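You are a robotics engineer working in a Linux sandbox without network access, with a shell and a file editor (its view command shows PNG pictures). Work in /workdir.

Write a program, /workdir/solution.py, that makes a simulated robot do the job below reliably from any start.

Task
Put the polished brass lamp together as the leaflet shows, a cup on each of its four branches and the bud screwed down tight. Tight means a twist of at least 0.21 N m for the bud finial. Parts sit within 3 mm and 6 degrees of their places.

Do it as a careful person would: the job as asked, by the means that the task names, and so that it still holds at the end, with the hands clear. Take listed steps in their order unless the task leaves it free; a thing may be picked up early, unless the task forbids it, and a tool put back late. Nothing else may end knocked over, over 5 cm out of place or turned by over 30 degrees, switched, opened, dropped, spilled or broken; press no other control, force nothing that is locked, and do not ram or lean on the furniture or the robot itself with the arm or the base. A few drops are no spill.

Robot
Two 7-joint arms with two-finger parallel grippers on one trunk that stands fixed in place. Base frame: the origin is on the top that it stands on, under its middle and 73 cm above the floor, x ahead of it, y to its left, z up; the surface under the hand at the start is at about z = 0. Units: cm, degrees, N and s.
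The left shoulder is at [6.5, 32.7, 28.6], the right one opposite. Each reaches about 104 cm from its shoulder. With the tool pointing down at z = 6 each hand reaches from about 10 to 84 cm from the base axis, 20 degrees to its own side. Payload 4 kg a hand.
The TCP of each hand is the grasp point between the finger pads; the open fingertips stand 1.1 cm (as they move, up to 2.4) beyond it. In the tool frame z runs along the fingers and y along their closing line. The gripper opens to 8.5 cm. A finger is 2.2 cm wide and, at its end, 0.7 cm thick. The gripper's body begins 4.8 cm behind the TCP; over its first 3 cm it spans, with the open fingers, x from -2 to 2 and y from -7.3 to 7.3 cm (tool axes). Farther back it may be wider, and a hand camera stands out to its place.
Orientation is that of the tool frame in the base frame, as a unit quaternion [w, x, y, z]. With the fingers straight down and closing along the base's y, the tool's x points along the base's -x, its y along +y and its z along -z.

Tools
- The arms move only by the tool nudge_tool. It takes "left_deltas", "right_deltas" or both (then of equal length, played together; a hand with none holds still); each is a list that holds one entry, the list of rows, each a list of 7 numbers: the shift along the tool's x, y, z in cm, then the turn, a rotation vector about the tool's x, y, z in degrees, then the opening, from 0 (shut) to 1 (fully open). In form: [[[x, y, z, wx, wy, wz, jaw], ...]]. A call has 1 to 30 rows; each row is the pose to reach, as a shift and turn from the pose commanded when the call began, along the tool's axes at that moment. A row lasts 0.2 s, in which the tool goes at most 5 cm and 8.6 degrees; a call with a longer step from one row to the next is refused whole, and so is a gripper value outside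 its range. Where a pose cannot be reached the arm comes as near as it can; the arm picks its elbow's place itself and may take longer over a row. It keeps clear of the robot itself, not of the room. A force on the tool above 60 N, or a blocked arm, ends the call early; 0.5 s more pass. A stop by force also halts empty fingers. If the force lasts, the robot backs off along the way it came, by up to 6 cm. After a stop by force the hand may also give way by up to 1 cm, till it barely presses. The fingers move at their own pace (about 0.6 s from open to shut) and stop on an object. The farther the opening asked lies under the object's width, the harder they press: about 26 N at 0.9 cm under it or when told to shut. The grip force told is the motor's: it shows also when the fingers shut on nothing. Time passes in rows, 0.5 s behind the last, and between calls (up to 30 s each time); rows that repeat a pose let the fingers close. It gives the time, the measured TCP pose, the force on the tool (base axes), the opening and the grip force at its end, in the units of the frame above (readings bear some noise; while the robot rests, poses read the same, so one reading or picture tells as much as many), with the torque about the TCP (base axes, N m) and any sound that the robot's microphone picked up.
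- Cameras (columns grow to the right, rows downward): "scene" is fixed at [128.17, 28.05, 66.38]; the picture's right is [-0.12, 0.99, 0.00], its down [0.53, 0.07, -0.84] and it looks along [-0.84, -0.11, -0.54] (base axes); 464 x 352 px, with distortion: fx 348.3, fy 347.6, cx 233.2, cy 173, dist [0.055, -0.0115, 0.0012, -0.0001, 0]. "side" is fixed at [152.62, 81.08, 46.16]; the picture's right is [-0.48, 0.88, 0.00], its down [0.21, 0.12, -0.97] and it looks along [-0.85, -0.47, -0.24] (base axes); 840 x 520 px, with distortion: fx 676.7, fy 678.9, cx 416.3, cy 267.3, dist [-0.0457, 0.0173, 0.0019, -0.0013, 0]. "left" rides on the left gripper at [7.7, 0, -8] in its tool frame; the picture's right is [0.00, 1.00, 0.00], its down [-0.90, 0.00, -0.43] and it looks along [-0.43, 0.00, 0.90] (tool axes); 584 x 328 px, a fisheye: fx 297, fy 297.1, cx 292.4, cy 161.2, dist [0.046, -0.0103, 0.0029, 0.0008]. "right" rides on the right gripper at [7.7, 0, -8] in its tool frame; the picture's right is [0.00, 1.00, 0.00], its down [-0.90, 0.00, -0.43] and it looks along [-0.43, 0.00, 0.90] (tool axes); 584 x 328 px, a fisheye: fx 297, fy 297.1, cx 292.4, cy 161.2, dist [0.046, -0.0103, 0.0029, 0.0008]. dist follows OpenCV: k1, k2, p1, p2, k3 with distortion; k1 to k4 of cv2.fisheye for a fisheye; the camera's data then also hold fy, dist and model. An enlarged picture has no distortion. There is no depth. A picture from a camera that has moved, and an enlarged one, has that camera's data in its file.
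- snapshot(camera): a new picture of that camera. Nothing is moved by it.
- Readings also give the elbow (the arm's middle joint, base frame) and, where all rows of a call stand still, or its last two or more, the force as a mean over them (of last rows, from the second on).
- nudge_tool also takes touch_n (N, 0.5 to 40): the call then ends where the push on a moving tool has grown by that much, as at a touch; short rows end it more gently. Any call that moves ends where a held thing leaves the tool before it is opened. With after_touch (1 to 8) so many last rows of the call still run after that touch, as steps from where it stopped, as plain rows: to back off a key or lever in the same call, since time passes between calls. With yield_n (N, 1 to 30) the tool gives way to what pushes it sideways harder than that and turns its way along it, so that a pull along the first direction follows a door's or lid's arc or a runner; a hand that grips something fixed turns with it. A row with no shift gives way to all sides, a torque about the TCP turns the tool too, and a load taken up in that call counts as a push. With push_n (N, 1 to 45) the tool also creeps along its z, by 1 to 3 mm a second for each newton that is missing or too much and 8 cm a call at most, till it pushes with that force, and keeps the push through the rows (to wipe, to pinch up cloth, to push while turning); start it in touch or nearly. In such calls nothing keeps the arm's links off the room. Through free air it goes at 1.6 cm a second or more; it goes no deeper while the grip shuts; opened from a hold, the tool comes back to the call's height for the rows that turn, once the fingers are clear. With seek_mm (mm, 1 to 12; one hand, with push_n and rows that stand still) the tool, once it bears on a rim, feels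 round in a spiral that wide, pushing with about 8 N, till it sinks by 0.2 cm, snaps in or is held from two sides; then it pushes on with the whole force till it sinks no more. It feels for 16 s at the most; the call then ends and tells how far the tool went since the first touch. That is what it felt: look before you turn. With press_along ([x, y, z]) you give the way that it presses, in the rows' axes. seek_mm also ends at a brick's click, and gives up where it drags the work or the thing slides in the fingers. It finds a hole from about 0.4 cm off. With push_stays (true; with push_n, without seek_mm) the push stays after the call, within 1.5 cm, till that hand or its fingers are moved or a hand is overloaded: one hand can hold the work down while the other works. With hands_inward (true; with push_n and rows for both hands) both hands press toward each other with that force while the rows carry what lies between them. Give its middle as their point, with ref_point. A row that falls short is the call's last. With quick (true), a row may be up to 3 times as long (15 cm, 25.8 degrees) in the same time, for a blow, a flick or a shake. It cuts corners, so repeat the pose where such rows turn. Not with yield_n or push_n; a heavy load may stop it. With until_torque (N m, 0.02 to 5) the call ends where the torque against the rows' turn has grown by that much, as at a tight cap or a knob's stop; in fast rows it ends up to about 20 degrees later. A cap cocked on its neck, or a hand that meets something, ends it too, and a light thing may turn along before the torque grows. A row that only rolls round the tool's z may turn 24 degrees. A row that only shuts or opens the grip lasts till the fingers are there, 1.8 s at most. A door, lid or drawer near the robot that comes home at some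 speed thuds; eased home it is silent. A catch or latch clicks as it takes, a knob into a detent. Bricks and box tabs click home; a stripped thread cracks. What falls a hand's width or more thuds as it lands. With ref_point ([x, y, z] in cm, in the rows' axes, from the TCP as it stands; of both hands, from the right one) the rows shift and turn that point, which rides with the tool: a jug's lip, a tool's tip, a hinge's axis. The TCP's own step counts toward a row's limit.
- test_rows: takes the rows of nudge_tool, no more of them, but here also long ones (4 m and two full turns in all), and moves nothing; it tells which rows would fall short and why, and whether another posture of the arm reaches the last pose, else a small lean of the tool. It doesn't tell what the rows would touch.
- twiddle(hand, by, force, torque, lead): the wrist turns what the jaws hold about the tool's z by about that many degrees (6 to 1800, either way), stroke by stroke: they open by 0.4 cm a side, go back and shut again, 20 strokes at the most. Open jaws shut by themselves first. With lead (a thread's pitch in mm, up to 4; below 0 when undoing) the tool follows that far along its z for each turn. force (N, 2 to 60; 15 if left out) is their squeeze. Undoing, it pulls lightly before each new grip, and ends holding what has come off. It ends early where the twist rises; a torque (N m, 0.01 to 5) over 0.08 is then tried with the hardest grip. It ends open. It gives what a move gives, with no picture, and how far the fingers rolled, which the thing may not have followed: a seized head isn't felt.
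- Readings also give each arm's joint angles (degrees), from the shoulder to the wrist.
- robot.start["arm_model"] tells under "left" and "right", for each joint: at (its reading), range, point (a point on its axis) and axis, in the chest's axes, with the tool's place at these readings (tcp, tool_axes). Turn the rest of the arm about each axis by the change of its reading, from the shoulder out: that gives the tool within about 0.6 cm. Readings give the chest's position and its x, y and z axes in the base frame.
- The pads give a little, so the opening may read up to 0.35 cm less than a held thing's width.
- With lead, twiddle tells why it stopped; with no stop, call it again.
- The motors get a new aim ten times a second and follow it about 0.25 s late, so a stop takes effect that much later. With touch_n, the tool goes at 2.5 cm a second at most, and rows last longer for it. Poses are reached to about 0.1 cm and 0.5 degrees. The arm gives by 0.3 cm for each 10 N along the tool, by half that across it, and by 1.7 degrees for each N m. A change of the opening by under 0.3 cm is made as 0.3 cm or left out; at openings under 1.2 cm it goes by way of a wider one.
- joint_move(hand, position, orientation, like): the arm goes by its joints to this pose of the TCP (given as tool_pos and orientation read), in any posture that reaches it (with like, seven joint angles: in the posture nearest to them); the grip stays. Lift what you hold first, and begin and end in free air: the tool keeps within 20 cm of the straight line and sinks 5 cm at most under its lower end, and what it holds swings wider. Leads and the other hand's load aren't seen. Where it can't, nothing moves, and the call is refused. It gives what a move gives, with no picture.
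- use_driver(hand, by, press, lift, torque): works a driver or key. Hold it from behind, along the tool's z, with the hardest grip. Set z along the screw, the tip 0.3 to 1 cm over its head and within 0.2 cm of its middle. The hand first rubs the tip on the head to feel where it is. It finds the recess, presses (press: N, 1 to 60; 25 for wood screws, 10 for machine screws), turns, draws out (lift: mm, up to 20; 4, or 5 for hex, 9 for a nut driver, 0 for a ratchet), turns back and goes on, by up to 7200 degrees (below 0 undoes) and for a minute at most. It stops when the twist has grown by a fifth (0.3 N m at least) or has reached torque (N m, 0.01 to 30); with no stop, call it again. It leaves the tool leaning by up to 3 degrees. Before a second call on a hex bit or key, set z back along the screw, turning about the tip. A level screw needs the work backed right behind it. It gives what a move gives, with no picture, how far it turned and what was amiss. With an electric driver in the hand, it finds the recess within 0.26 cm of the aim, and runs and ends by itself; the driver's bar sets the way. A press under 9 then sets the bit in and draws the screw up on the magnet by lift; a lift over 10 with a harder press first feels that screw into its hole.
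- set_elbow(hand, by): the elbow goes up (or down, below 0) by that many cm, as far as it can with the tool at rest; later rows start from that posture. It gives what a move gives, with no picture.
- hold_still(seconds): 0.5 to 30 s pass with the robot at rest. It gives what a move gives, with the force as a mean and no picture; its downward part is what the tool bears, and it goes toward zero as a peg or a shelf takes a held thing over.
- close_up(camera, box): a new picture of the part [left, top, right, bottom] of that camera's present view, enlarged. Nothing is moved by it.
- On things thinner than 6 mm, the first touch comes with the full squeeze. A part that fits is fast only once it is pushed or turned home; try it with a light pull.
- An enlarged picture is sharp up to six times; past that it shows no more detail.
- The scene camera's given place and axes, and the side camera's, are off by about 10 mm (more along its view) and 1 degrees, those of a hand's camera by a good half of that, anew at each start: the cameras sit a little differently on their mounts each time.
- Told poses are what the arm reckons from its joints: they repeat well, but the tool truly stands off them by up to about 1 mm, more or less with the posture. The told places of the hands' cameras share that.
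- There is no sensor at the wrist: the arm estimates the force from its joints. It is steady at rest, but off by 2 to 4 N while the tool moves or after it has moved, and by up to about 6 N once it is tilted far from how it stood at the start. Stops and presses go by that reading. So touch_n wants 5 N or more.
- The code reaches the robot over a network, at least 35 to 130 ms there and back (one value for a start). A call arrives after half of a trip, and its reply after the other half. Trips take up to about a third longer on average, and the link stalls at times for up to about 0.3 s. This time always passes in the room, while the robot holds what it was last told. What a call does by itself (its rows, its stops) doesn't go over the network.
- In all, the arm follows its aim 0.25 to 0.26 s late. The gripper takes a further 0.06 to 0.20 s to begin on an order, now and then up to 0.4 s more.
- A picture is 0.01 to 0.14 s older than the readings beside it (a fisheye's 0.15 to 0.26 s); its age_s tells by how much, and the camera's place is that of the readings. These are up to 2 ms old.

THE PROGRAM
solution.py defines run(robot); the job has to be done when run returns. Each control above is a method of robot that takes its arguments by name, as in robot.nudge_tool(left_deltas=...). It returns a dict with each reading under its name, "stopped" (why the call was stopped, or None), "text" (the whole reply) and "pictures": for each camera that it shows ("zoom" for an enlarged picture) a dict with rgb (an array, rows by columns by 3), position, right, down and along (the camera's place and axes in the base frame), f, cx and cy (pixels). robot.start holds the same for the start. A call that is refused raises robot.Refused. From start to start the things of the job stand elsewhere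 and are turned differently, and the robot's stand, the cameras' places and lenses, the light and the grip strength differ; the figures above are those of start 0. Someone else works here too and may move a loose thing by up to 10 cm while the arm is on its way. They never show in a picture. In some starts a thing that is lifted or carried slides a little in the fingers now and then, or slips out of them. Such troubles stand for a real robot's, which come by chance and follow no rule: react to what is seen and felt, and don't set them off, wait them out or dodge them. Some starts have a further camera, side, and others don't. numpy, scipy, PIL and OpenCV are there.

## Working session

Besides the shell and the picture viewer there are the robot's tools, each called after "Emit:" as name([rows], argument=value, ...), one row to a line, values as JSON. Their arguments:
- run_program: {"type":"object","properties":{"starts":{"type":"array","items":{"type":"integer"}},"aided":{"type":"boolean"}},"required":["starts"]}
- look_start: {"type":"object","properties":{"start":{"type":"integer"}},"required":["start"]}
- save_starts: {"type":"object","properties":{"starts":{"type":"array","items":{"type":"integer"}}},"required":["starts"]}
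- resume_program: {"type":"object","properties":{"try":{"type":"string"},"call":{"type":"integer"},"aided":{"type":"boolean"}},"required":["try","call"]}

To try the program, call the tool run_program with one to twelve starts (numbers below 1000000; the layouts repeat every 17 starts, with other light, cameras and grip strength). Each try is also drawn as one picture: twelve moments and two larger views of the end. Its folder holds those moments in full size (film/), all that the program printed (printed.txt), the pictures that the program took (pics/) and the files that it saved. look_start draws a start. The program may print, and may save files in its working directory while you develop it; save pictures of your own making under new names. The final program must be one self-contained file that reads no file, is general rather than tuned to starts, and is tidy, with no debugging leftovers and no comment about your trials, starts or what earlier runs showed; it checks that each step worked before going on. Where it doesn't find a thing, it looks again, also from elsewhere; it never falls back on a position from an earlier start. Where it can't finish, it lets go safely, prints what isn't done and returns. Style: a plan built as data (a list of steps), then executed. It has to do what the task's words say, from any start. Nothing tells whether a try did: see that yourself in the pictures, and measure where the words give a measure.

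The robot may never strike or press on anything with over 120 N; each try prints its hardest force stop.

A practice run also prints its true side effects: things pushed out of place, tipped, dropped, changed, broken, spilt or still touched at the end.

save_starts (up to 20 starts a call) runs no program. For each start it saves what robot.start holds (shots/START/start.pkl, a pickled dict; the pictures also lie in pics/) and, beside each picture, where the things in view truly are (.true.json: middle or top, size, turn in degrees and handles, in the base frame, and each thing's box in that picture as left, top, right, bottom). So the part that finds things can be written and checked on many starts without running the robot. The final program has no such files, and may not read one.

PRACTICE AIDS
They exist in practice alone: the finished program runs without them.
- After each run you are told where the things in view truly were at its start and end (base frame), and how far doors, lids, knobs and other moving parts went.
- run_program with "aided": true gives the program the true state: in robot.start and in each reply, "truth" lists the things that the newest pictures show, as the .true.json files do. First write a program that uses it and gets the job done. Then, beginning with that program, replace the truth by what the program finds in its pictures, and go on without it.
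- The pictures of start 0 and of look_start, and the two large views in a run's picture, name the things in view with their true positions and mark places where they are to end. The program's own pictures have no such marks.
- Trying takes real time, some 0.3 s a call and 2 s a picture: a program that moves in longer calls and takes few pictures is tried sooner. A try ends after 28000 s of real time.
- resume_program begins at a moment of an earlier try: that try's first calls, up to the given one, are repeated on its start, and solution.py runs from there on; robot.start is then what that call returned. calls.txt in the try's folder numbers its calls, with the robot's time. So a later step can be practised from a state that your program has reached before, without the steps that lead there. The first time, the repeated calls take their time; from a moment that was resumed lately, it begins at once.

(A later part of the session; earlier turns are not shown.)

```bash
cd /workdir && cat src/f_arm.py src/g_hand.py
```

```text
# ----------------------------------------------------------------------------------------------------- arms

UPPER_ARM, FOREARM, WRIST = 42.07, 31.43, 30.95
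JOINT_LOW = np.array([-175, -126, -175, 2, -175, -117, -175])
JOINT_HIGH = np.array([175, 126, 175, 145, 175, 117, 175])
SWIVELS = np.array([0, 20, -20, 40, -40, 60, -60])
WORKSPACE = np.array([(-32, -82, 0), (92, 82, 100)])
HALF_TURN = np.diag([-1.0, -1, 1])


def euler(order, angles):
    matrices = Rotation.from_euler(order, angles.reshape(-1, len(order)), degrees=True).as_matrix()
    return matrices.reshape(*angles.shape[:-1], 3, 3)


def zyz(axes, sign):
    """The angles of a ball joint that turns about z, y and z; the sign is that of the middle one."""
    return np.degrees(np.stack([np.arctan2(sign * axes[..., 1, 2], sign * axes[..., 0, 2]),
                                sign * np.arccos(np.clip(axes[..., 2, 2], -1, 1)),
                                np.arctan2(sign * axes[..., 2, 1], -sign * axes[..., 2, 0])], axis=-1))


class Arm:
    """The geometry of one arm: ball joints at the shoulder and the wrist, with the elbow between them."""

    def __init__(self, side):
        self.side, self.outward = side, 1 if side == "left" else -1
        self.shoulder = np.array([6, 33 * self.outward, 28.6])
        self.signs = np.array([-1, 1, 1, 1, 1, 1, 1] if side == "left" else [1, 1, -1, 1, -1, 1, -1])

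    def forward(self, postures):
        """The elbow and the tool's pose at each posture."""
        q = postures * self.signs
        upper = euler("ZYZ", q[..., :3])
        fore = upper @ euler("Y", q[..., 3:4])
        elbows = self.shoulder + UPPER_ARM * upper[..., 2]
        tools = np.zeros((*q.shape[:-1], 4, 4))
        tools[..., :3, :3], tools[..., 3, 3] = fore @ euler("ZYZ", q[..., 4:]) @ HALF_TURN, 1
        tools[..., :3, 3] = elbows + FOREARM * fore[..., 2] + WRIST * tools[..., :3, 2]
        return elbows, tools

    def solve(self, tools):
        """Postures for each pose of the tool, by the elbow's swivel and the wrist's flip, and the strain of each."""
        reach = (tools[..., :3, 3] - WRIST * tools[..., :3, 2] - self.shoulder)[..., None, :]
        length, ahead = np.linalg.norm(reach, axis=-1, keepdims=True), unit(reach)
        along = np.minimum((UPPER_ARM ** 2 - FOREARM ** 2 + length ** 2) / (2 * length), UPPER_ARM - 1e-4)
        up, swivel = unit(Z - ahead[..., 2:] * ahead), np.radians(SWIVELS)[:, None]
        out = np.cos(swivel) * up + np.sin(swivel) * np.cross(ahead, up)
        elbows = along * ahead + np.sqrt(UPPER_ARM ** 2 - along ** 2) * out
        hinge = np.cross(out, ahead)
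        upper, fore = (np.stack([np.cross(hinge, z), hinge, z], axis=-1) for z in (unit(elbows), unit(reach - elbows)))
        first = np.concatenate([zyz(upper, np.where(upper[..., 2, 0] > 0, -1, 1)),
                                angle(elbows, reach - elbows)[..., None]], axis=-1)
        wrist = np.swapaxes(fore, -1, -2) @ tools[..., None, :3, :3] @ HALF_TURN
        q = np.concatenate([np.concatenate([first, zyz(wrist, flip)], axis=-1) for flip in (1, -1)], axis=-2)
        spare = np.minimum(q - JOINT_LOW, JOINT_HIGH - q).min(-1)
        strain = (np.tile(abs(SWIVELS), 2) / 40 + np.maximum(20 - spare, 0) / 8 + (q[..., 4] / 100) ** 2
                  + np.maximum(25 - abs(q[..., 5]), 0) / 10)
        return q * self.signs, np.where(spare > 3, strain, np.inf)

    def links(self, postures):
        """Spheres along the upper arm and the forearm."""
        elbows, tools = self.forward(postures)
        elbows, wrists = elbows[..., None, :], (tools[..., :3, 3] - WRIST * tools[..., :3, 2])[..., None, :]
        centres = np.concatenate([self.shoulder + (elbows - self.shoulder) * np.linspace(0.48, 1, 5)[:, None],
                                  elbows + (wrists - elbows) * np.linspace(0.2, 0.8, 4)[:, None]], axis=-2)
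        radii = np.broadcast_to(np.array([5.5, 5, 5, 5.5, 6.8, 5.5, 4.8, 4.6, 4.8])[:, None], (*centres.shape[:-1], 1))
        return np.concatenate([centres, radii], axis=-1)

    def bulk(self, postures):
        """Spheres along the links and the wrist, up to the gripper's body."""
        wrists = placed(self.forward(postures)[1], chain(-14 * Z, -31 * Z, 5.5, 4))
        return np.concatenate([self.links(postures), wrists], axis=-2)

    def link_gaps(self, postures, obstacles, floor):
        """The gaps between the links and the floor, each obstacle, and the own wrist and gripper."""
        links, bulk = self.links(postures), placed(self.forward(postures)[1], chain(-18 * Z, 0 * Z, 7, 4))
        own = np.linalg.norm(links[..., :4, None, :3] - bulk[..., None, :, :3], axis=-1).min((-1, -2)) - 14
        return np.concatenate([gaps(links, obstacles, floor + 2), [own]])


def hand_gaps(tools, spheres, obstacles, floor, enough=2.0):
    """The gaps between a hand at each pose and the floor, each obstacle, and the bounds of its workspace."""
    points = tools[..., None, :3, 3] - np.array([[0], [WRIST]]) * tools[..., None, :3, 2]
    inside = np.minimum(points - WORKSPACE[0], WORKSPACE[1] - points)[..., :2].min((-1, -2))
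    return np.concatenate([gaps(placed(tools, spheres), obstacles, floor, enough), [inside]])


class Route:
    """Ways in joint space for an arm with what it holds, through postures in free air where need be."""
    MARGIN = 1.5

    def __init__(self, arm, spheres, obstacles, floor):
        self.arm, self.spheres, self.obstacles, self.floor = arm, spheres, obstacles, floor

    def gaps(self, postures):
        return np.concatenate([hand_gaps(self.arm.forward(postures)[1], self.spheres, self.obstacles, self.floor),
                               self.arm.link_gaps(postures, self.obstacles, self.floor)])

    def open(self, start, end):
        """Whether the even swing between two postures is clear; near its ends each gap may be as tight as there."""
        postures = np.linspace(start, end, int(abs(end - start).sum() / 5) + 3)
        room, path = self.gaps(postures), self.arm.forward(postures)[1][:, :3, 3]
        eased = [room[:, k, None] - 0.05 + 0.15 * np.linalg.norm(path - path[k], axis=1) for k in (0, -1)]
        return bool(np.all(room >= np.minimum(self.MARGIN, np.minimum(*eased))))

    def legs(self, start, end):
        """The swing cut into legs on which the tool keeps as near the straight line as joint_move wants it."""
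        path = self.arm.forward(np.linspace(start, end, 15))[1][:, :3, 3]
        line = path[-1] - path[0]
        share = np.clip((path - path[0]) @ line / (line @ line + 1e-9), 0, 1)
        if (np.linalg.norm(path - path[0] - share[:, None] * line, axis=1).max() < 14
                and path[:, 2].min() > min(path[0, 2], path[-1, 2]) - 3):
            return [end]
        return self.legs(start, (start + end) / 2) + self.legs((start + end) / 2, end)

    def stops(self, start, end, count):
        """Clear postures to go by: above both ends, with the arm reared up, and strewn about these."""
        rng, found = np.random.default_rng(count), []
        for posture in (start, end):
            tool = self.arm.forward(posture)[1]
            options, strain = self.arm.solve(np.array([shift(up * Z) @ tool @ shift(-back * Z)
                                                       for up, back in product((0, 6, 14, 24), (0, 8))][1:]))
            distance = abs(options - posture).sum(-1) + 10 * strain
            found += [q[d.argmin()] for q, d in zip(options, distance) if np.isfinite(d.min())]
        for base, wrist, rear in product((0, 0.5, 1), (0, 0.5, 1), (0.35, 0.7, 1)):
            found.append(start + (end - start) * np.repeat([base, wrist], (4, 3)))
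            found[-1][1:4] += rear * ((-5, 0, 85) - found[-1][1:4])
        strewn = rng.choice(found, count) + rng.normal(0, (20, 12, 12, 15, 20, 20, 20), (count, 7))
        found = np.clip(np.array([*found, *strewn]), JOINT_LOW + 6, JOINT_HIGH - 6)
        return found[self.gaps(found).min(0) >= self.MARGIN]

    def find(self, start, end, refused):
        """The postures after the start, or none; ways that begin by going to a refused posture are left out."""
        for count in (0, 1, 60, 200):
            nodes = np.array([start, end, *(self.stops(start, end, count) if count else [])])
            costs = np.linalg.norm(nodes[:, None] - nodes, axis=-1) + 25
            checked = set()
            for _ in range(400):
                total, before = dijkstra(costs, indices=0, return_predecessors=True)
                if np.isinf(total[1]):
                    break
                way = [1]
                while way[0]:
                    way.insert(0, before[way[0]])
                for a, b in zip(way, way[1:]):
                    barred = a == 0 and any(abs(self.legs(start, nodes[b])[0] - q).max() < 5 for q in refused)
                    if barred or (a, b) not in checked and not self.open(nodes[a], nodes[b]):
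                        costs[a, b] = costs[b, a] = np.inf
                        break
                    checked.add((a, b))
                else:
                    return [leg for a, b in zip(way, way[1:]) for leg in self.legs(nodes[a], nodes[b])]
        return []


# ---------------------------------------------------------------------------------------------------- hands

OPEN = 8.53


def facing(direction, top):
    """Axes whose z runs along the direction and whose x leans toward top."""
    z = unit(direction)
    y = unit(np.cross(z, top))
    return frame(np.column_stack([np.cross(y, z), y, z]))


def bearing(azimuth, slant):
    """The unit vector that leans from straight up by the slant."""
    return (turn(azimuth * Z) @ turn(slant * Y))[:3, 2]


class Hand:
    """One arm with its gripper and camera."""

    def __init__(self, robot, side, scene):
        self.robot, self.side, self.scene, self.arm, self.other = robot, side, scene, Arm(side), None
        self.read(robot.start)
        self.lens = robot.start["pictures"][side]
        self.camera, self.mount = inverse(self.pose) @ told_camera(self.lens), np.eye(4)
        self.aim, self.opening, self.settled = self.pose, OPEN, True
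        self.held, self.hold, self.grip = None, None, None      # the thing in the fingers, its pose in them, and how
        self.home = self.arm.solve(shift((24, 54 * self.arm.outward, 46)) @ facing(-Z, X))
        self.home = self.home[0][self.home[1].argmin()]

    def read(self, reply):
        w, *xyz = reply[f"{self.side}_orientation"]
        self.pose = frame(Rotation.from_quat([*xyz, w]).as_matrix(), reply[f"{self.side}_tool_pos"])
        self.posture = np.array(reply[f"{self.side}_joint angles"], float)
        self.width, self.force = reply[f"{self.side}_grip_width"], np.array(reply[f"{self.side}_wrist_force"], float)

    def note(self, reply, aim):
        """Take in the reply to a move. Where the tool did not get to its aim, it goes on from where it is."""
        self.read(reply)
        self.aim = self.pose if reply["stopped"] or not close(aim, self.pose, 0.25, 1) else aim
        self.settled = False
        if self.held:
            self.held.pose = self.pose @ self.hold
            if self.width < self.grip.width / 2 or "left the tool" in (reply["stopped"] or ""):
                raise self.lose()
        return reply

    def lose(self):
        """Open the fingers and reckon that the part has fallen. Gives the trouble to raise."""
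        part, self.held = self.held, None
        part.pose, part.sure = shift((self.scene.ground(part.middle)[0] - part.bounds[0][2]) * Z) @ part.pose, False
        self.set_fingers(self.grip.opening)
        return Trouble(f"the {part.shape.name} has left the fingers")

    # Moving

    def glide(self, poses, **options):
        """Lead the tool through the poses, a row each. Tells whether it got through."""
        for k in range(0, len(poses), 30):
            back, rows = inverse(self.aim), poses[k:k + 30]
            deltas = [[*untwist(back @ pose).tolist(), float(np.clip(self.opening / OPEN, 0, 1))] for pose in rows]
            reply = self.note(self.robot.nudge_tool(**{f"{self.side}_deltas": [deltas]}, **options), rows[-1])
            if reply["stopped"] or not close(self.pose, rows[-1], 1, 4):
                return False
        return True

    def slide(self, goal, step=2.5, **options):
        return self.glide(between(self.aim, goal, step, 3 * step), **options)

    def settle(self, goal):
        """Bring the held part to a pose, working off what the joints' friction leaves of a short move."""
        self.slide(goal @ inverse(self.hold))
        for _ in range(2):
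            miss = (goal - self.held.pose)[:3, 3] * (1, 1, 0)
            if np.linalg.norm(miss) > 0.04:
                self.slide(shift(miss) @ self.aim)

    def rise(self, height):
        """Go straight up to this height, if nothing known is in the way."""
        poses = between(self.aim, shift(max(height - self.aim[2, 3], 0) * Z) @ self.aim, 2.5, 5)
        room = clearance(placed(np.array([self.aim, *poses]), self.spheres()), self.obstacles())
        if room.min() >= min(room[0], 0) - 0.05:
            self.glide(poses)

    def set_fingers(self, opening):
        self.opening = opening
        self.glide([self.aim] * 2)

    def prepare(self, opening):
        """Set the empty fingers, after going home if there is no room for that here."""
        if opening > self.opening and clearance(placed(self.pose, hand_spheres(opening)), self.obstacles(), GRAZE) < 0.3:
            self.park()
        if opening != self.opening:
            self.set_fingers(opening)

    def spheres(self):
        """The hand with what it holds, in the tool's frame."""
        own = hand_spheres(round(self.width, 1))
        return np.concatenate([own, placed(self.hold, part_spheres(self.held.shape))]) if self.held else own

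    def body(self, berth=3.0):
        """The whole arm, as an obstacle to the other one."""
        return Balls(np.concatenate([placed(self.pose, self.spheres()), self.arm.links(self.posture)]), berth)

    def obstacles(self):
        return [*self.scene.things(self.held, self.other.held), self.other.body()]

    def postures(self, tools, obstacles):
        """For each pose of the tool the best clear posture, and its cost (infinite where there is none)."""
        options, strain = self.arm.solve(tools)
        strain[hand_gaps(tools, self.spheres(), obstacles, self.scene.floor).min(0) < Route.MARGIN] = np.inf
        fair = np.isfinite(strain)
        clear = self.arm.link_gaps(options[fair], obstacles, self.scene.floor).min(0) >= Route.MARGIN
        strain[fair] += np.where(clear, 0, np.inf)
        costs = strain + abs(options - self.posture).max(-1) / 150
        return options[np.arange(len(tools)), costs.argmin(1)], costs.min(1)

    def travel(self, posture):
        """Swing the arm to a posture, clear of all that is known. Tells whether there was a way."""
        refused = []
        while len(refused) < 5:
            stops = Route(self.arm, self.spheres(), self.obstacles(), self.scene.floor).find(self.posture, posture, refused)
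            for stop in stops:
                tool = self.arm.forward(stop)[1]
                x, y, z, w = Rotation.from_matrix(tool[:3, :3]).as_quat().tolist()
                try:
                    reply = self.robot.joint_move(hand=self.side, position=tool[:3, 3].tolist(),
                                                  orientation=[w, x, y, z], like=stop.tolist())
                except self.robot.Refused:
                    refused.append(stop)
                    break
                if self.note(reply, tool)["stopped"]:
                    raise Trouble(f"the {self.side} arm was stopped on its way: {reply['stopped']}")
            else:
                return bool(stops)
        return False

    def reach(self, stances, end):
        """Go to the named end of the first stance, of a few, to which there is a way. Gives that stance, or none."""
        return next((stance for stance in islice(stances, 4) if self.travel(getattr(stance, end))), None)

    def visit(self, tools, extra=0, avoid=()):
        """Go to the most convenient of these poses, each at an extra cost. Tells whether there was a way."""
        if not len(tools):
            return False
        postures, costs = self.postures(np.array(tools), [*self.obstacles(), *avoid])
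        costs += extra
        for _ in range(4):
            best = costs.argmin()
            if np.isinf(costs[best]):
                break
            if self.travel(postures[best]):
                return True
            costs[abs(postures - postures[best]).max(1) < 30] = np.inf
        return False

    def parked(self):
        """The arm at its home, as an obstacle to the other one."""
        tool = self.arm.forward(self.home)[1]
        return Balls(np.concatenate([placed(tool, hand_spheres(OPEN)), self.arm.links(self.home)]), 3.0)

    def park(self):
        """Get out of the other arm's way."""
        if abs(self.posture - self.home).max() > 12 and not self.travel(self.home):
            raise Trouble(f"the {self.side} arm has no way home")

    # Looking

    @property
    def eye(self):
        return (self.pose @ self.camera)[:3, 3]

    def looking(self, target, direction, distance, top, pan=0):
        """The tool's pose at which the camera, off from the target in this direction, looks at it (or so far aside)."""
        eye = shift(target + distance * unit(direction)) @ facing(-unit(direction), top) @ turn(90 * Z) @ turn(pan * Y)
        return eye @ inverse(self.camera @ self.mount)

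    def zoom(self, box):
        if not self.settled:
            self.read(self.robot.hold_still(seconds=0.5))
            self.settled = True
        return self.robot.close_up(camera=self.side, box=[int(v) for v in box])["pictures"]["zoom"]

    def look(self, target, size):
        """An enlarged view of so many cm around a point."""
        ray, lens = apply(inverse(self.pose @ self.camera @ self.mount), target), self.lens
        off = np.radians(angle(ray, Z))
        middle = (lens["cx"], lens["cy"]) + unit(ray[:2]) * lens["f"] * off * np.polyval(
            [*lens["dist"][::-1], 1], off ** 2)
        half, frame_size = max(lens["f"] * size / 2 / np.linalg.norm(ray), 30), np.array(lens["rgb"].shape[1::-1])
        middle = np.clip(middle, 0, frame_size)
        return View(self.zoom([*np.maximum(middle - half, 0), *np.minimum(middle + half, frame_size)]), self)

    def panorama(self):
        height, width = self.lens["rgb"].shape[:2]
        columns = (0.09 * width, 0.52 * width), (0.48 * width, 0.91 * width)
        rows = (0, 0.6 * height), (0.4 * height, height)
        return View(stitched([self.zoom((left, top, right, bottom))
                              for top, bottom in rows[::-1] for left, right in columns]), self)
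```

```bash
cd /workdir && cat src/h_find.py src/i_survey.py
```

```text
# -------------------------------------------------------------------------------------------------- finding

FLAT = (2, 2, 0.02, 0.1, 0.1, 8)     # the leeway of a thing that stands on the table
WIDE = (2.5, 1.6, 1, 0.6, 0.35)


def chart(view, layer, height, low, size, cell):
    """A layer of a view as it would lie on a level plane; columns run along x and rows along y."""
    plane = np.array([(cell, 0, low[0]), (0, cell, low[1]), (0, 0, height), (0, 0, 1)])
    lens = np.array([(view.f, 0, view.centre[0]), (0, view.f, view.centre[1]), (0, 0, 1)])
    return cv2.warpPerspective(layer, lens @ (inverse(view.pose) @ plane)[:3], tuple(map(int, size)),
                               flags=cv2.WARP_INVERSE_MAP | cv2.INTER_LINEAR)


class Overhead:
    """The table from above: how often the views show wood, red, white or brass at each spot."""
    CELL = 0.5

    def __init__(self, views):
        size, self.votes = (WORKSPACE[1] - WORKSPACE[0])[:2] / self.CELL, 0
        for view in views:
            red, green, blue = tints(view.rgb)
            white = (abs(green) < 0.12) & (abs(blue) < 0.15) & (red > 150)
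            layers = [(abs(green + 0.33) < 0.14) & (abs(blue + 0.3) < 0.14) & (red > 45),
                      (blue - green > 0.45) & (red > 50), white, (blue < -0.55) & (red > 45)]
            self.votes += chart(view, np.dstack(layers).astype(np.float32), 0.8, WORKSPACE[0], size, self.CELL)

    def places(self, shape, worth, yaws, depth=np.inf):
        """Likely poses, the best first, of a footprint whose colours have this worth, and the opposite around it."""
        values = np.float32(self.votes @ worth / (self.votes @ np.abs(worth) + 0.5))
        steps = np.arange(-60, 61) * self.CELL
        grid, found = np.dstack([*np.meshgrid(steps, steps), np.full((121, 121), 0.15)]), []
        for yaw in yaws:
            points = apply(turn(-yaw * Z), grid)
            distance = shape.distance(points)
            inside, around = ((low < distance) & (distance <= high) & (points[..., 0] < depth)
                              for low, high in ((-np.inf, 0.05), (0.5, 3)))
            scores = cv2.filter2D(values, -1, np.float32(inside / inside.sum() - around / around.sum()),
                                  borderType=cv2.BORDER_CONSTANT)
            _, score, _, cell = cv2.minMaxLoc(scores)
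            found.append((score, shift(WORKSPACE[0] + np.r_[cell, 0] * self.CELL) @ turn(yaw * Z)))
        return [pose for score, pose in sorted(found, key=lambda entry: -entry[0]) if score > 0.6]

    def table(self):
        """The outline of the table, as far as it was seen."""
        wood = cv2.morphologyEx(np.uint8(self.votes[..., 0] > 0.5), cv2.MORPH_OPEN, np.ones((9, 9), np.uint8))
        largest = max(cv2.findContours(wood, cv2.RETR_EXTERNAL, cv2.CHAIN_APPROX_SIMPLE)[0], key=cv2.contourArea)
        return Outline(cv2.convexHull(largest)[:, 0] * self.CELL + WORKSPACE[0, :2])

    def clear(self, thing):
        """Count what a thing covers as bare table."""
        y, x = np.indices(self.votes.shape[:2]) * self.CELL
        self.votes[thing.distance(WORKSPACE[0] + np.dstack([x, y, 0 * x + 0.15])) < 1] = (1, 0, 0, 0)


def seeing(views, thing):
    return [view for view in views if view.holds(view.pixels(thing.middle), -thing.shape.radius * 5)]


def find_fixtures(views, screens):
    """The foot, the leaflet and the boards, as far as the views show them, and the table's outline."""
    plan, found = Overhead(views), []
    for shape, worth, yaws, depth in ((FOOT, (-1, -1, 0, 1), [0], np.inf), (LEAFLET, (-1, -1, 1, 0), range(0, 360, 4), 6),
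                                      (PARTS_BOARD, (-1, 1, 0, 0), range(0, 180, 4), np.inf),
                                      (BRANCH_BOARD, (-1, 1, 0, 0), range(0, 360, 4), np.inf)):
        fits = [fit(seeing(views, Thing(shape, pose)), shape, pose, FLAT, WIDE, screens + found)
                for pose in plan.places(shape, np.array(worth), yaws, depth)[:4]]
        if fits:
            found.append(Thing(shape, max(fits, key=lambda entry: entry[1])[0]))
            plan.clear(found[-1])
    return found, plan.table()


@lru_cache
def resting(shape):
    """The ways in which a part may rest, the steady ones first, as lists of poses that differ in their yaw alone."""
    if shape is BRANCH:
        ways = [turn(90 * X), turn(-90 * X), turn(11.3 * Y), turn(65 * X), turn(-65 * X), turn(180 * X)]
    else:
        ways = [turn(tilt * Y) for tilt in (0, LYING[shape], 180)]
    ways = [shift(-apply(way, shape.middle) * (1, 1, 0) - apply(way, shape.skin)[:, 2].min() * Z) @ way for way in ways]
    if shape is BRANCH:
        ways.append(shift((-shape.middle[0], 0, 1.8)))      # in its holder
    return [[turn(yaw * Z) @ way for yaw in range(0, 360 if shape is BRANCH or abs(way[2, 2]) < 0.99
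                                                  else 90 if shape is HUB else 1, 15)] for way in ways]


class Sighting:
    """One view as it would lie just above the table: 1 where it shows brass, -1 for bare ground, else 0."""
    CELL, HEIGHT = 0.2, 1.5

    def __init__(self, view, low, size, screens):
        red, green, blue = tints(view.rgb)
        brass = brassy(view.rgb)
        values = np.float32(brass * np.where(blue < -0.2, 1, 0.5) - (1 - brass) * ((green < -0.17) & (red > 25)))
        shape, relative = view.fingers
        for shape, relative in [(shape, relative), *((t.shape, inverse(view.pose) @ t.pose) for t in screens)]:
            for piece in shape.pieces[shape in (PARTS_BOARD, BRANCH_BOARD):]:
                points = apply(relative, piece.skin)
                if np.any(points[:, 2] > 3):
                    hull = cv2.convexHull(np.int32(view.project(points[points[:, 2] > 3])))
                    cv2.fillConvexPoly(values, hull, 0)
                    cv2.polylines(values, [hull], True, 0, 7)
        self.view, self.eye, self.low = view, view.pose[:3, 3], low
        self.values = chart(view, values, self.HEIGHT, low, size, self.CELL)

    def cells(self, points):
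        flat = points + (points - self.eye) * (points[..., 2:] - self.HEIGHT) / (self.eye[2] - points[..., 2:])
        return np.rint((flat[..., :2] - self.low) / self.CELL).astype(int)

    def stencil(self, shape, pose):
        """The cells that a part covers, and the corner at which this patch begins."""
        cells = self.cells(apply(pose, shape.skin))
        corner = cells.min(0) - 2
        patch = np.zeros((cells.max(0) - corner + 3)[::-1], np.uint8)
        patch[cells[:, 1] - corner[1], cells[:, 0] - corner[0]] = 1
        return cv2.morphologyEx(patch, cv2.MORPH_CLOSE, np.ones((2, 2), np.uint8)), corner

    def window(self, corner, size):
        return cv2.warpAffine(self.values, np.c_[np.eye(2), -corner], tuple(map(int, size)), flags=cv2.INTER_NEAREST)

    def gains(self, shape, pose, span):
        """The brass less the bare ground that a part would cover, in square cm, for shifts of so many cells."""
        patch, corner = self.stencil(shape, pose)
        window = self.window(corner - span, np.add(patch.shape[::-1], 2 * span))
        return cv2.matchTemplate(window, np.float32(patch), cv2.TM_CCORR) * self.CELL ** 2

    def erase(self, shape, pose):
        patch, corner = self.stencil(shape, pose)
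        mask = cv2.warpAffine(cv2.dilate(patch, np.ones((4, 4), np.uint8)), np.c_[np.eye(2), corner],
                              self.values.shape[::-1], flags=cv2.INTER_NEAREST)
        self.values[mask > 0] = 0


def explain(sightings, spot, shapes, screens):
    """For each kind of part that might be the brass at this spot: its score, its pose and its edges' support."""
    guesses = []
    for shape in shapes:
        span = int(shape.radius / Sighting.CELL)
        for way in resting(shape):
            tried = []
            for pose in way:
                pose = shift(spot) @ pose
                _, gain, _, cell = cv2.minMaxLoc(sum(sighting.gains(shape, pose, span) for sighting in sightings))
                tried.append((gain, shape, shift(np.r_[np.subtract(cell, span), 0] * Sighting.CELL) @ pose))
            tried.sort(key=lambda entry: -entry[0])
            guesses += [tried[0], *[entry for entry in tried if angle(entry[2][:3, 0], tried[0][2][:3, 0]) > 50][:1]]
    guesses.sort(key=lambda entry: -entry[0])
    best, found = guesses[0][0], {}
    for gain, shape, pose in guesses[:14]:
        if gain > max(0.6 * best, 1):
            pose, support = fit([s.view for s in sightings], shape, pose, (0.6, 0.6, 0.4, 12, 12, 12), COARSE, screens)
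            score = sum(s.gains(shape, pose, 0)[0, 0] for s in sightings) / best + 2 * support
            score -= 0.35 * (pose[2, 2] < -0.9)     # a part seldom stands on its head
            if score > found.get(shape, [0])[0]:
                found[shape] = score, pose, support
    return found


def find_parts(views, scene, wanted, screens, middle=WORKSPACE.mean(0), size=np.ptp(WORKSPACE, axis=0)):
    """Those of the wanted parts that the views show in a region, behind or beside the screens."""
    cell, found = Sighting.CELL, []
    low, size = middle[:2] - size[:2] / 2, (size[:2] / cell).astype(int)
    sightings = [Sighting(view, low, size, screens) for view in views]
    y, x = np.indices(size[::-1]) * cell + low[::-1, None, None]
    steep = [np.hypot(x - s.eye[0], y - s.eye[1]) < 1.4 * s.eye[2] for s in sightings]
    untried = scene.table.distance(x, y) < 0
    for _ in range(2 * len(wanted) + 8):
        brass = untried * cv2.GaussianBlur(sum(near * ramp(cv2.blur(s.values, (2, 2)), 0.3, 1)
                                               for s, near in zip(sightings, steep)), (0, 0), 0.5 / cell)
        _, strength, _, (i, j) = cv2.minMaxLoc(brass)
        if strength < 0.3:
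            break
        spot = np.array([x[j, i], y[j, i], 0])
        spot[2] = scene.ground(spot)[0]
        worth = [near[j, i] * abs(s.window(np.array([i, j]) - 15, (30, 30))).mean() / np.linalg.norm(s.eye - spot)
                 for s, near in zip(sightings, steep)]
        best = [sightings[k] for k in np.argsort(worth)[::-1][:4] if worth[k] > 0.2 * max(worth)]
        kinds = explain(best, spot, dict.fromkeys(wanted), screens) if best else {}
        kinds = {shape: entry for shape, entry in kinds.items() if entry[2] > 0.22}
        untried &= np.hypot(x - spot[0], y - spot[1]) > 1.2
        if kinds:
            found.append({shape: (score * min(strength, 1.2), pose, len(best) > 1 and support > 0.35)
                          for shape, (score, pose, support) in kinds.items()})
            shape = max(kinds, key=lambda kind: kinds[kind][0])
            for sighting in sightings:
                sighting.erase(shape, kinds[shape][1])
    scores = np.array([[kinds.get(shape, [0])[0] for shape in wanted] for kinds in found]).reshape(-1, len(wanted))
    chosen = [(wanted[k], *found[n][wanted[k]]) for n, k in zip(*linear_sum_assignment(scores, maximize=True))
              if scores[n, k] > 0]
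    return [Thing(shape, scene.rested(shape, pose), sure=plain and pose[2, 2] > 0.95) for shape, _, pose, plain in chosen]
# --------------------------------------------------------------------------------------------------- survey

# Where the left camera stands and what it looks at; the right one does the same in the mirror.
STATIONS = [((52, 28, 55), (58, 30, 0)), ((32, 32, 55), (24, 32, 0)), ((30, 14, 55), (-4, 14, 0))]
FURTHER = [((45, 0, 55), (50, -5, 0)), ((40, 55, 55), (45, 60, 0)), ((25, 58, 55), (0, 55, 0)),
           ((62, 10, 50), (30, 10, 0)), ((65, 35, 55), (80, 35, 0))]


def look_over(hand, stations):
    """Wide views from those of the stations that the hand can reach."""
    views = []
    for station in stations:
        eye, target = np.multiply(station, (1, hand.arm.outward, 1))
        hand.other.park()
        if hand.visit([hand.looking(target, eye - target, np.linalg.norm(eye - target), X)]):
            views.append(hand.panorama())
    return views


def viewpoints(hand, target, slants, distance=31, pans=(0,), screens=()):
    """Poses of the tool, in front of the post, from which its camera has a free view of the target."""
    tools = np.array([hand.looking(target, bearing(azimuth, slant), distance, bearing(azimuth + roll, 90) + 0.1 * Z, pan)
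                      for azimuth, slant, roll, pan in product(range(0, 360, 20), slants, range(90, 271, 45), pans)])
    rays = np.linspace((tools @ hand.camera)[:, :3, 3], target, int(distance / 2) + 1, axis=1)
    rays = np.concatenate([rays, np.full((*rays.shape[:2], 1), 2)], axis=-1)
    inward = (tools[:, :3, 3] - WRIST * tools[:, :3, 2] - hand.arm.shoulder) * (1, -hand.arm.outward, 0)
    return tools[(clearance(rays[:, :-5], hand.scene.things()) > 0) & (clearance(rays[:, :-3], screens) > 0)
                 & (inward[:, 0] > 0.4 * inward[:, 1])]


def parallax(hand, tools, target, eye):
    """The angles at the target between an eye and the hand's camera at each pose of the tool."""
    return angle((tools @ hand.camera)[..., :3, 3] - target, eye - target)


def look_around(hand, target, count, slants=(25, 45)):
    """Views of a place from sides and with rolls that differ as much as the arm allows."""
    hand.other.park()
    tools, views = viewpoints(hand, target, slants), []
    likeness = np.zeros(len(tools))
    while len(views) < count and hand.visit(tools, likeness):
        views.append(hand.look(target, 30))
        likeness += 6 * ramp(parallax(hand, tools, target, hand.eye), 45, 15)
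        if count > 2:
            likeness += 4 * ramp(angle(tools[:, :3, 0], hand.pose[:3, 0]), 70, 0)
    return views


def calibrate(views, foot, hands):
    """Correct the cameras' mounts and the foot's place till all views agree, and show the pads where they are."""
    def refine(reaches, showing_pads):
        def corrected(x):
            return {hand: hand.mount @ twist(step) for hand, step in zip(hands, x.reshape(3, 6))}, foot.pose @ twist(x[12:])

        def sights(x):
            mounts, pose = corrected(x)
            return ([(view, FOOT, inverse(view.told @ mounts[view.hand]) @ pose, [view.fingers]) for view in showing_foot]
                    + [(view, PADS, inverse(view.hand.camera @ mounts[view.hand]), []) for view in showing_pads])

        x, support = adjust(sights, [0.6, 0.6, 0.6, 1, 1, 1] * 2 + [*FLAT], reaches)
        mounts, foot.pose = corrected(x)
        for hand in hands:
            hand.mount = mounts[hand]
        return support

    showing_foot = seeing(views, foot)
    refine((1.6, 1, 0.6, 0.45, 0.3), [])
    for hand in hands:
        own, tool = [view for view in views if view.hand is hand], inverse(hand.camera @ hand.mount)
        fits = [(start, *adjust(lambda x: [(view, PADS, shift(start + x) @ tool, []) for view in own], [0.4] * 3, NEAR))
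                for start in 0.25 * np.array([0 * X, X, -X, Y, -Y])]
        start, x, _ = max(fits, key=lambda entry: entry[2])
        hand.mount = hand.mount @ shift(-start - x)
    return refine((0.45, 0.3, *NEAR), views * 5)


def inspect(hands, target, slants=(20, 35)):
    """Two views of a place, by the empty hand that gets there most easily."""
    def awkwardness(hand):
        costs = hand.postures(viewpoints(hand, target, slants), [*hand.scene.things(), hand.other.parked()])[1]
        return np.minimum(np.sort(costs)[:30], 9).mean() - (abs(hand.posture - hand.home).max() > 12)

    hand = min((hand for hand in hands if not hand.held), key=awkwardness)
    hand.prepare(OPEN)
    return look_around(hand, target, 2, slants)


def review(hands, point):
    """Look closely at the loose parts around a point and find them anew. Tells whether they were all there."""
    scene, target, held = hands[0].scene, point * (1, 1, 0) + 2 * Z, [hand.held for hand in hands]
    near = [part for part in scene.loose if np.linalg.norm(part.middle - target) < 11 and part not in held]
    views = inspect(hands, target)
    found = find_parts(views, scene, [part.shape for part in near], scene.things(*near), target, np.full(2, 32))
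    if len(found) < len(near) or len(views) < 2:
        return False
    for part in found:
        part.sure = part.sure or np.linalg.norm(part.middle - target) < 9
    scene.loose = [part for part in scene.loose if part not in near] + found
    return True


def follow_crown(views, scene, turns):
    """Correct how the hub and its branches are turned, trying each of these turns. Tells whether they were seen."""
    hub = next((thing for thing in scene.lamp if thing.shape is HUB), None)
    if not hub:
        return True
    crown, backs = [hub, *(hub.riders)], [inverse(view.pose) for view in views]
    above = [thing for thing in scene.lamp if thing.shape in (SLIM, DISH, BUD)]

    def attempt(start):
        def moved(x):
            return hub.pose @ twist((*x[:2], 0, 0, 0, start + x[2]))

        x, support = adjust(lambda x: [
            (view, thing.shape, back @ moved(x) @ inverse(hub.pose) @ thing.pose,
             [view.fingers, *((other.shape, back @ other.pose) for other in above)])
            for view, back in zip(views, backs) for thing in crown], (0.1, 0.1, 6), COARSE)
        return support, moved(x)

    support, pose = max(map(attempt, turns), key=lambda entry: entry[0])
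    log('      crown', untwist(inverse(hub.pose) @ pose).round(2), 'support %.2f' % support, 'v', views[-1].n)  #DEV
    if support > SEEN:
        hub.move(pose)
    return support > SEEN


def find_lamp(hands):
    """Find the lamp anew, from above its height."""
    scene, foot = hands[0].scene, hands[0].scene.lamp[0]
    for hand in hands:
        hand.rise(36)
    scene.floor, views = 29, []
    for stations in (STATIONS[1:] + FURTHER[:1], FURTHER[1:]):
        views += [view for hand in hands if not hand.held for view in look_over(hand, stations)]
        starts = [foot.pose, *Overhead(views).places(FOOT, np.array([-1, -1, 0, 1]), [0])] if views else []
        pose, support = max((fit(seeing(views, Thing(FOOT, start)), FOOT, start, FLAT, WIDE + NEAR[1:], scene.stand)
                             for start in starts), key=lambda entry: entry[1], default=(None, 0))
        log('      lamp support %.2f' % support, _pp(pose))  #DEV
        if support > SEEN:
            foot.move(pose)
            scene.floor = 9
            foot.sure = follow_crown(inspect(hands, apply(pose, 12 * Z)), scene, range(-40, 48, 8))
            return
    raise Trouble("the lamp was not found again")


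def get_bearings(hands):
    """Find the table, the things that stay where they are, and how the cameras sit. Gives the views."""
    scene, views = hands[0].scene, []
    for hand in hands:
        hand.rise(36)
    for stations in (STATIONS, FURTHER):
        views += [view for hand in hands for view in look_over(hand, stations)]
        found, scene.table = find_fixtures(views, scene.stand)
        if len(found) == 4:
            break
    else:
        raise Trouble("the foot, the leaflet and the boards were not all found")
    scene.lamp, scene.fixtures, scene.floor = found[:1], found[1:], 9
    for thing in found:
        thing.berth = 2
    closer = [view for hand in hands[::-1] for view in look_around(hand, apply(found[0].pose, 7 * Z), 4)]
    calibrate(views + closer, found[0], hands)
    for thing, berth in zip(found, (BERTH, BERTH, GRAZE, GRAZE)):
        thing.berth = berth
    for thing in scene.fixtures:
        thing.pose = fit(seeing(views, thing), thing.shape, thing.pose, FLAT, WIDE[1:] + NEAR[1:2], scene.things(thing))[0]
    return views + closer


def find_loose(hands, wanted, views=()):
    """Find the parts that are still wanted, looking from further places if some are missing."""
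    scene, views, held = hands[0].scene, list(views), [hand.held for hand in hands if hand.held]
    for stations in ([] if views else STATIONS, FURTHER):
        views += [view for hand in hands if not hand.held for view in look_over(hand, stations)]
        found = find_parts(views, scene, wanted, scene.things(*scene.loose))
        scene.loose = held + found
        if len(found) == len(wanted):
            break
```

```bash
cd /workdir && cat src/j_plan.py
```

```text
# ------------------------------------------------------------------------------------------------- gripping

BACK, RISE = 8.0, 7.0       # how far a hand comes in along its fingers, and how far it lifts a part
# Turned parts are gripped at these heights and widths, the first of them for choice.
BANDS = {STOUT: [(2.07, 4.25)], HUB: [(1.25, 5.8)], SLIM: [(3.95, 2.6), (2.3, 2.3)], DISH: [(1.5, 2.2)],
         BUD: [(1.2, 3.05), (3.1, 2.3)], CUP: [(2.45, 4.3), (0.1, 2.4)]}
# A branch that lies flat is gripped by its edges: x, z, the slope of the closing line, the width, and the cost.
EDGES = [(0, -1, 0, 1.02, 0), (4.79, 1.23, -79, 4.06, 1), (5.4, 1.84, -42.5, 4.75, 1.5), (5.87, 1.27, 40, 5.18, 2),
         (3.8, 2.46, -43, 1.57, 2), (7.3, 2.3, 0, 1.78, 4)]


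@dataclass(eq=False)
class Grip:
    """The tool's pose in a part's frame, the widths of the shut and the open fingers, and what the grip is good for."""
    tool: np.ndarray
    width: float
    opening: float
    cost: float
    final: bool
    slack: float = 0.0      # how far it may cut into the berths of things


def pinches(shape, point, closing, toward, width, leans, cost, final=-1, depths=(1.5, 0.9, 0.55)):
    """Grips about a point, the fingers pointing one way or leaning from it; up to the final lean they may seat it."""
    upright = frame(np.column_stack([np.cross(closing, toward), closing, toward]))
    for lean, depth, offset in product(leans, depths, (0, 0.45, -0.45)):
        tool = shift(point) @ turn(lean * closing) @ upright @ shift((offset, 0, depth - fingertip(width)))
        skin = apply(inverse(tool), shape.skin[::3])
        if fingers(round(width + 0.25, 1)).distance(skin).min() < 0 or skin[abs(skin[:, 0]) < 2.5, 2].min() < -4.2:
            continue
        for play, flip in product((0.8, 0.35), (0, 180)):
            opening = round(width + 2 * play, 1)
            if fingers(opening).distance(np.concatenate([skin, skin + Z, skin + 2 * Z])).min() > 0.12:
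                camera_below = (tool @ turn(flip * Z))[2, 0] < -0.4 and abs(lean) <= final
                drawbacks = (abs(lean - leans[0]) / 40 + 2.5 * (1 - depth / depths[0]) + abs(offset) + 3 * (0.8 - play)
                             + 1.5 * camera_below)
                yield Grip(tool @ turn(flip * Z), width, opening, cost + drawbacks, abs(lean) <= final)


@lru_cache
def grips(shape):
    found = []
    if shape is BRANCH:
        for x, z, cost in ((2.2, 1.5, 0), (3.5, 1.3, 1)):
            found += pinches(shape, (x, 0, z), Y, -Z, 0.7, (20, 0, 10, 35, 50, 70, 90, -20, -45), cost, 90)
        found += pinches(shape, (5.3, 0, -0.2), Y, -Z, 0.7, (0, 20, -20, 45, -45, 70, -70), 1, depths=(0.9,))
        for side, (x, z, slope, width, cost) in product((1, -1), EDGES):
            found += pinches(shape, (x, 0, z), apply(turn(-slope * Y), X), side * Y, width, (0, 15, -15, 30, -30), cost,
                             depths=(0.5, 0.3, 0.15))
        return found
    leans = (50, 40, 60, 75, 90, 0, 20) if shape in (STOUT, HUB) else (0, 15, 30, 45, 60, 70, 80, 90, 105)
    for rank, (height, width) in enumerate(BANDS[shape]):
        found += pinches(shape, height * Z, Y, -Z, width, (*leans, 120, 135), 3 * rank,
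                         105 if shape is BUD else -1 if rank else 90, (1.5, 0.9, 0.55, 0.3))
    return found


def alike(shape, pose):
    """The poses in which a part fills the same room; for a turned one, the first has its y level."""
    if shape is BRANCH:
        return pose[None]
    level = np.degrees(np.arctan2(pose[2, 1], pose[2, 0])) if pose[2, 2] < 0.999 else 0
    return np.array([pose @ turn((level + spin) * Z) for spin in range(0, 360, 15)])


def stances(hand, contacts, grip, rise, obstacles):
    """Where the hand can come in open to each pose and go up shut, or the other way about.

    Gives, for both flips of the wrist, the cost and the postures at the outer and at the upper end.
    """
    costs, ends = np.full((len(contacts), 2), np.inf), np.zeros((2, len(contacts), 2, 7))
    live, room = np.flatnonzero(contacts[:, 2, 2] < 0.3), np.full(len(contacts), 0.6)
    path = [(shift(up * Z), np.eye(4), grip.width) for up in np.linspace(0, rise, int(rise / 2.5) + 1)]
    path[1:1] = [(np.eye(4), shift(-back * Z), grip.opening) for back in (0, 1.5, 4, BACK)]
    for before, after, width in path:
        tools, spheres = before @ contacts[live] @ after, hand_spheres(round(width, 1))
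        room[live] = np.minimum(room[live], hand_gaps(tools, spheres, obstacles, GRAZE, 0.6).min(0))
        live = live[room[live] >= -grip.slack]
        if not len(live):
            return costs, ends
    postures, strain = hand.arm.solve(np.array([contacts[live] @ shift(-BACK * Z), shift(rise * Z) @ contacts[live],
                                                contacts[live]]))
    strain = np.where(np.ptp(postures, axis=0).max(-1) < 50, strain.max(0), np.inf).reshape(len(live), 2, -1)
    postures = postures.reshape(3, len(live), 2, -1, 7)
    for swivel in np.argsort(strain, axis=-1).transpose(2, 0, 1)[:4]:
        n, flip = np.nonzero(np.isinf(costs[live]) & np.isfinite(np.take_along_axis(strain, swivel[..., None], -1)[..., 0]))
        if len(n):
            clear = hand.arm.link_gaps(postures[:, n, flip, swivel[n, flip]], obstacles, GRAZE).min((0, 1)) > 1
            n, flip = n[clear], flip[clear]
            costs[live[n], flip] = strain[n, flip, swivel[n, flip]] + 3 * (0.6 - room[live[n]])
            ends[:, live[n], flip] = postures[:2, n, flip, swivel[n, flip]]
    return costs, ends


@dataclass
class Stance:
    """One way for a hand to use a grip: the part's pose, and the arm's postures behind the grip and above it."""
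    hand: Hand
    grip: Grip
    pose: np.ndarray
    outer: np.ndarray
    upper: np.ndarray
    cost: float

    @property
    def contact(self):
        return self.pose @ self.grip.tool


class Reach:
    """How a hand can use each of some grips on a part at each of some poses, with either flip of its wrist."""

    def __init__(self, hand, poses, choice, rise, without=None, alone=True):
        obstacles = hand.scene.things(without, hand.held, hand.other.held) + [hand.other.parked()] * alone
        self.hand, self.poses, self.grips = hand, np.array(poses), list(choice)
        costs, ends = np.full((len(choice), len(poses), 2), np.inf), np.zeros((2, len(choice), len(poses), 2, 7))
        for size in {(grip.width, grip.opening) for grip in choice}:
            group = [k for k, grip in enumerate(choice) if (grip.width, grip.opening) == size]
            contacts = self.poses @ np.array([choice[k].tool for k in group])[:, None]
            cost, end = stances(hand, contacts.reshape(-1, 4, 4), choice[group[0]], rise, obstacles)
            costs[group], ends[:, group] = cost.reshape(len(group), -1, 2), end.reshape(2, len(group), -1, 2, 7)
        self.costs = costs.reshape(len(choice), 2 * len(poses))
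        self.outer, self.upper = ends.reshape(2, len(choice), 2 * len(poses), 7)

    def feasible(self):
        return [grip for grip, costs in zip(self.grips, self.costs) if np.isfinite(costs).any()]

    def onward(self, grip, postures):
        """The least cost of carrying the part to one of the poses, from each of the postures."""
        if grip not in self.grips:
            return np.full(len(postures), np.inf)
        k = self.grips.index(grip)
        return np.min(self.costs[k] + cdist(postures, self.upper[k], "chebyshev") / 60, axis=1)

    def ranked(self, extra=0):
        """The stances, the cheapest first, with extra costs by grip and by pose and flip."""
        costs = self.costs + extra
        for k, n in zip(*np.unravel_index(np.argsort(costs, axis=None), costs.shape)):
            if np.isfinite(costs[k, n]):
                yield Stance(self.hand, self.grips[k], self.poses[n // 2], self.outer[k, n], self.upper[k, n], costs[k, n])

    def nearest(self, extra=0):
        """The stances, ranked also by their grips and by the way to them, with extra costs by pose."""
        return self.ranked(np.repeat(extra + np.zeros(len(self.poses)), 2) + abs(self.upper - self.hand.posture).max(-1) / 60
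                           + np.reshape([grip.cost for grip in self.grips], (-1, 1)))


@lru_cache(maxsize=None)
def compatible(giving, taking):
    """Whether one hand can come in and grip a part while the other holds it, and the first can then draw back."""
    def hand(grip, back):
        return placed(grip.tool @ shift(-back * Z), hand_spheres(grip.opening))

    return all(clearance(hand(taking, come), [Balls(hand(giving, go), 0.3)]) >= 0
               for come, go in ((0, 0), (2, 0), (5, 0), (0, 2), (0, 5)))


def free_spots(scene, part):
    """Level places with room for a part and the fingers around it, the handiest first."""
    spots = np.array([(x, y, 0) for x, y in product(np.arange(12, 70, 3.0), np.arange(-54, 55, 3.0))])
    ring = (part.shape.radius + 1) * Lathe.spokes(1, 0.5)
    levels = scene.ground((spots[:, None] + ring).reshape(-1, 3)).reshape(len(spots), -1)
    spots[:, 2] = levels[:, 0]
    room = np.min([thing.distance(spots + height * Z) for thing, height in product(scene.things(part), (1.2, 4))
                   if thing.shape is not PARTS_BOARD], axis=0) - part.shape.radius
    costs = np.linalg.norm(spots - (42, 0, 0), axis=1) / 10 - np.minimum(room, 10) / 2
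    costs[(np.ptp(levels, axis=1) > 0) | (scene.table.distance(*spots.T[:2]) > -9) | (room < 3)] = np.inf
    found = []
    while np.isfinite(costs.min()) and len(found) < 6:
        found.append(spots[costs.argmin()])
        costs[np.linalg.norm(spots - found[-1], axis=1) < 9] = np.inf
    return found


# ------------------------------------------------------------------------------------------------- planning

@dataclass
class Seat:
    """Where a kind of part is to sit on a thing, and how far it goes down from where the two first meet."""
    shape: Shape
    base: Thing
    at: np.ndarray
    depth: float

    @property
    def pose(self):
        return tipped(self.base.pose @ self.at, Z, self.depth * Z)

    @property
    def rise(self):
        """The height above the seat at which the part is clear of the rod's top."""
        return FOOT.height + 3.5 - apply(self.pose, self.shape.corners)[:, 2].min()

    def offset(self, pose):
        """How far a part at this pose is beside the seat, and how far above it."""
        gap = (pose - self.pose)[:3, 3]
        return np.linalg.norm(gap[:2]), gap[2]

    def matched(self, pose):
        """The seat's pose, turned about its axis like this one if the part is round."""
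        x = (inverse(self.pose) @ tipped(pose, Z))[:2, 0]
        return self.pose @ turn(np.degrees(np.arctan2(x[1], x[0])) * (self.shape is not BRANCH) * Z)

    def reach(self, hand, choice):
        return Reach(hand, alike(self.shape, self.pose), [grip for grip in choice if grip.final], self.rise)


def takers(giving, seating):
    """The best few grips with which the other hand can take a part over and then seat it."""
    ranked = sorted(seating.feasible(), key=lambda grip: grip.cost + seating.costs[seating.grips.index(grip)].min())
    return list(islice((grip for grip in ranked if compatible(giving, grip)), 6))


def rests(scene, part, ways):
    """Poses in which the part can be left in free places, and the cost of each."""
    poses = [(shift(spot) @ pose, rank / 2) for rank, spot in enumerate(free_spots(scene, part)) for way in ways
             for yawed in way[::1 if part.shape is BRANCH else 6 if way[0][2, 2] > 0.99 else 2]
             for pose in alike(part.shape, yawed)]
    return np.array([pose for pose, _ in poses]), np.array([cost for _, cost in poses])


def choose(hands, parts, seat, failed):
    """The part to take next, of some that are alike, and the stance for it; or none.

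    It is best to seat the part with the same grip; else it is passed to the other hand, stood upright, or just
    brought into the open. Grips near the poses of the tool that have failed are put last.
    """
    scene, shape = hands[0].scene, parts[0].shape
    takings = [(part, Reach(hand, alike(shape, part.pose), grips(shape), RISE, part))
               for part, hand in product(parts, hands)]

    def usable(hand):
        return list(dict.fromkeys(grip for _, taking in takings if taking.hand is hand for grip in taking.feasible()))

    seating = cache(lambda hand: seat.reach(hand, grips(shape) if shape is BRANCH else usable(hand)))
    standing = cache(lambda hand: Reach(hand, rests(scene, parts[0], resting(shape)[:1])[0][:48], usable(hand), RISE))
    passable = cache(lambda hand, grip: shape is BRANCH and bool(takers(grip, seating(hand.other))))
    tiers = {0: lambda hand, grip, postures: seating(hand).onward(grip, postures),
             8: lambda hand, grip, postures: 0 if passable(hand, grip) else np.inf,
             12: lambda hand, grip, postures: standing(hand).onward(grip, postures),
             24: lambda hand, grip, postures: 0}
    options = []
    for surcharge, onward in list(tiers.items())[0 if shape is seat.shape else 2:]:
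        if any(stance.cost < surcharge + 3 for _, stance in options):
            break
        for part, taking in takings:
            extra = np.full(taking.costs.shape, np.inf)
            for grip in taking.feasible():
                k, contacts = taking.grips.index(grip), np.repeat(taking.poses @ grip.tool, 2, axis=0)
                extra[k] = surcharge + grip.cost + onward(taking.hand, grip, taking.upper[k]) + sum(
                    6 * (abs(contacts - pose)[:, :3] < (0.4, 0.4, 0.4, 1.5)).all((1, 2)) for pose in failed)
            options += [(part, stance) for stance in islice(taking.ranked(extra), 1)]
    return min(options, key=lambda option: option[1].cost, default=None)


def meetings(giver, seat):
    """Where one hand can hold its part out to the other: pairs of its posture and the taker's stance, best first."""
    taker, scene = giver.other, giver.scene
    seating = seat.reach(taker, grips(seat.shape))
    choice = takers(giver.grip, seating)
    tools = np.array([shift(spot) @ facing(-bearing(azimuth, slant), X) @ turn(roll * Z) for spot, azimuth, slant, roll
                      in product([(48, 0, 24), (44, 16, 26), (44, -16, 26), (36, 0, 36)], range(0, 360, 30), (25, 50, 75),
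                                 range(0, 360, 30))])
    postures, costs = giver.postures(tools, scene.things(giver.held))
    fair = np.flatnonzero(costs < 4)
    if not choice or not len(fair):
        return
    taking = Reach(taker, tools[fair] @ giver.hold, choice, 0, giver.held, alone=False)
    extra = [grip.cost + seating.onward(grip, upper) + np.repeat(costs[fair], 2) for grip, upper in zip(choice, taking.upper)]
    for stance in islice(taking.ranked(extra), 200):
        posture = postures[fair[abs(taking.poses - stance.pose).sum((1, 2)).argmin()]]
        held_out = Balls(giver.arm.bulk(posture), 2)
        if clearance(taker.arm.bulk(np.array([stance.outer, stance.upper])), [held_out]).min() > 0:
            yield posture, stance
```

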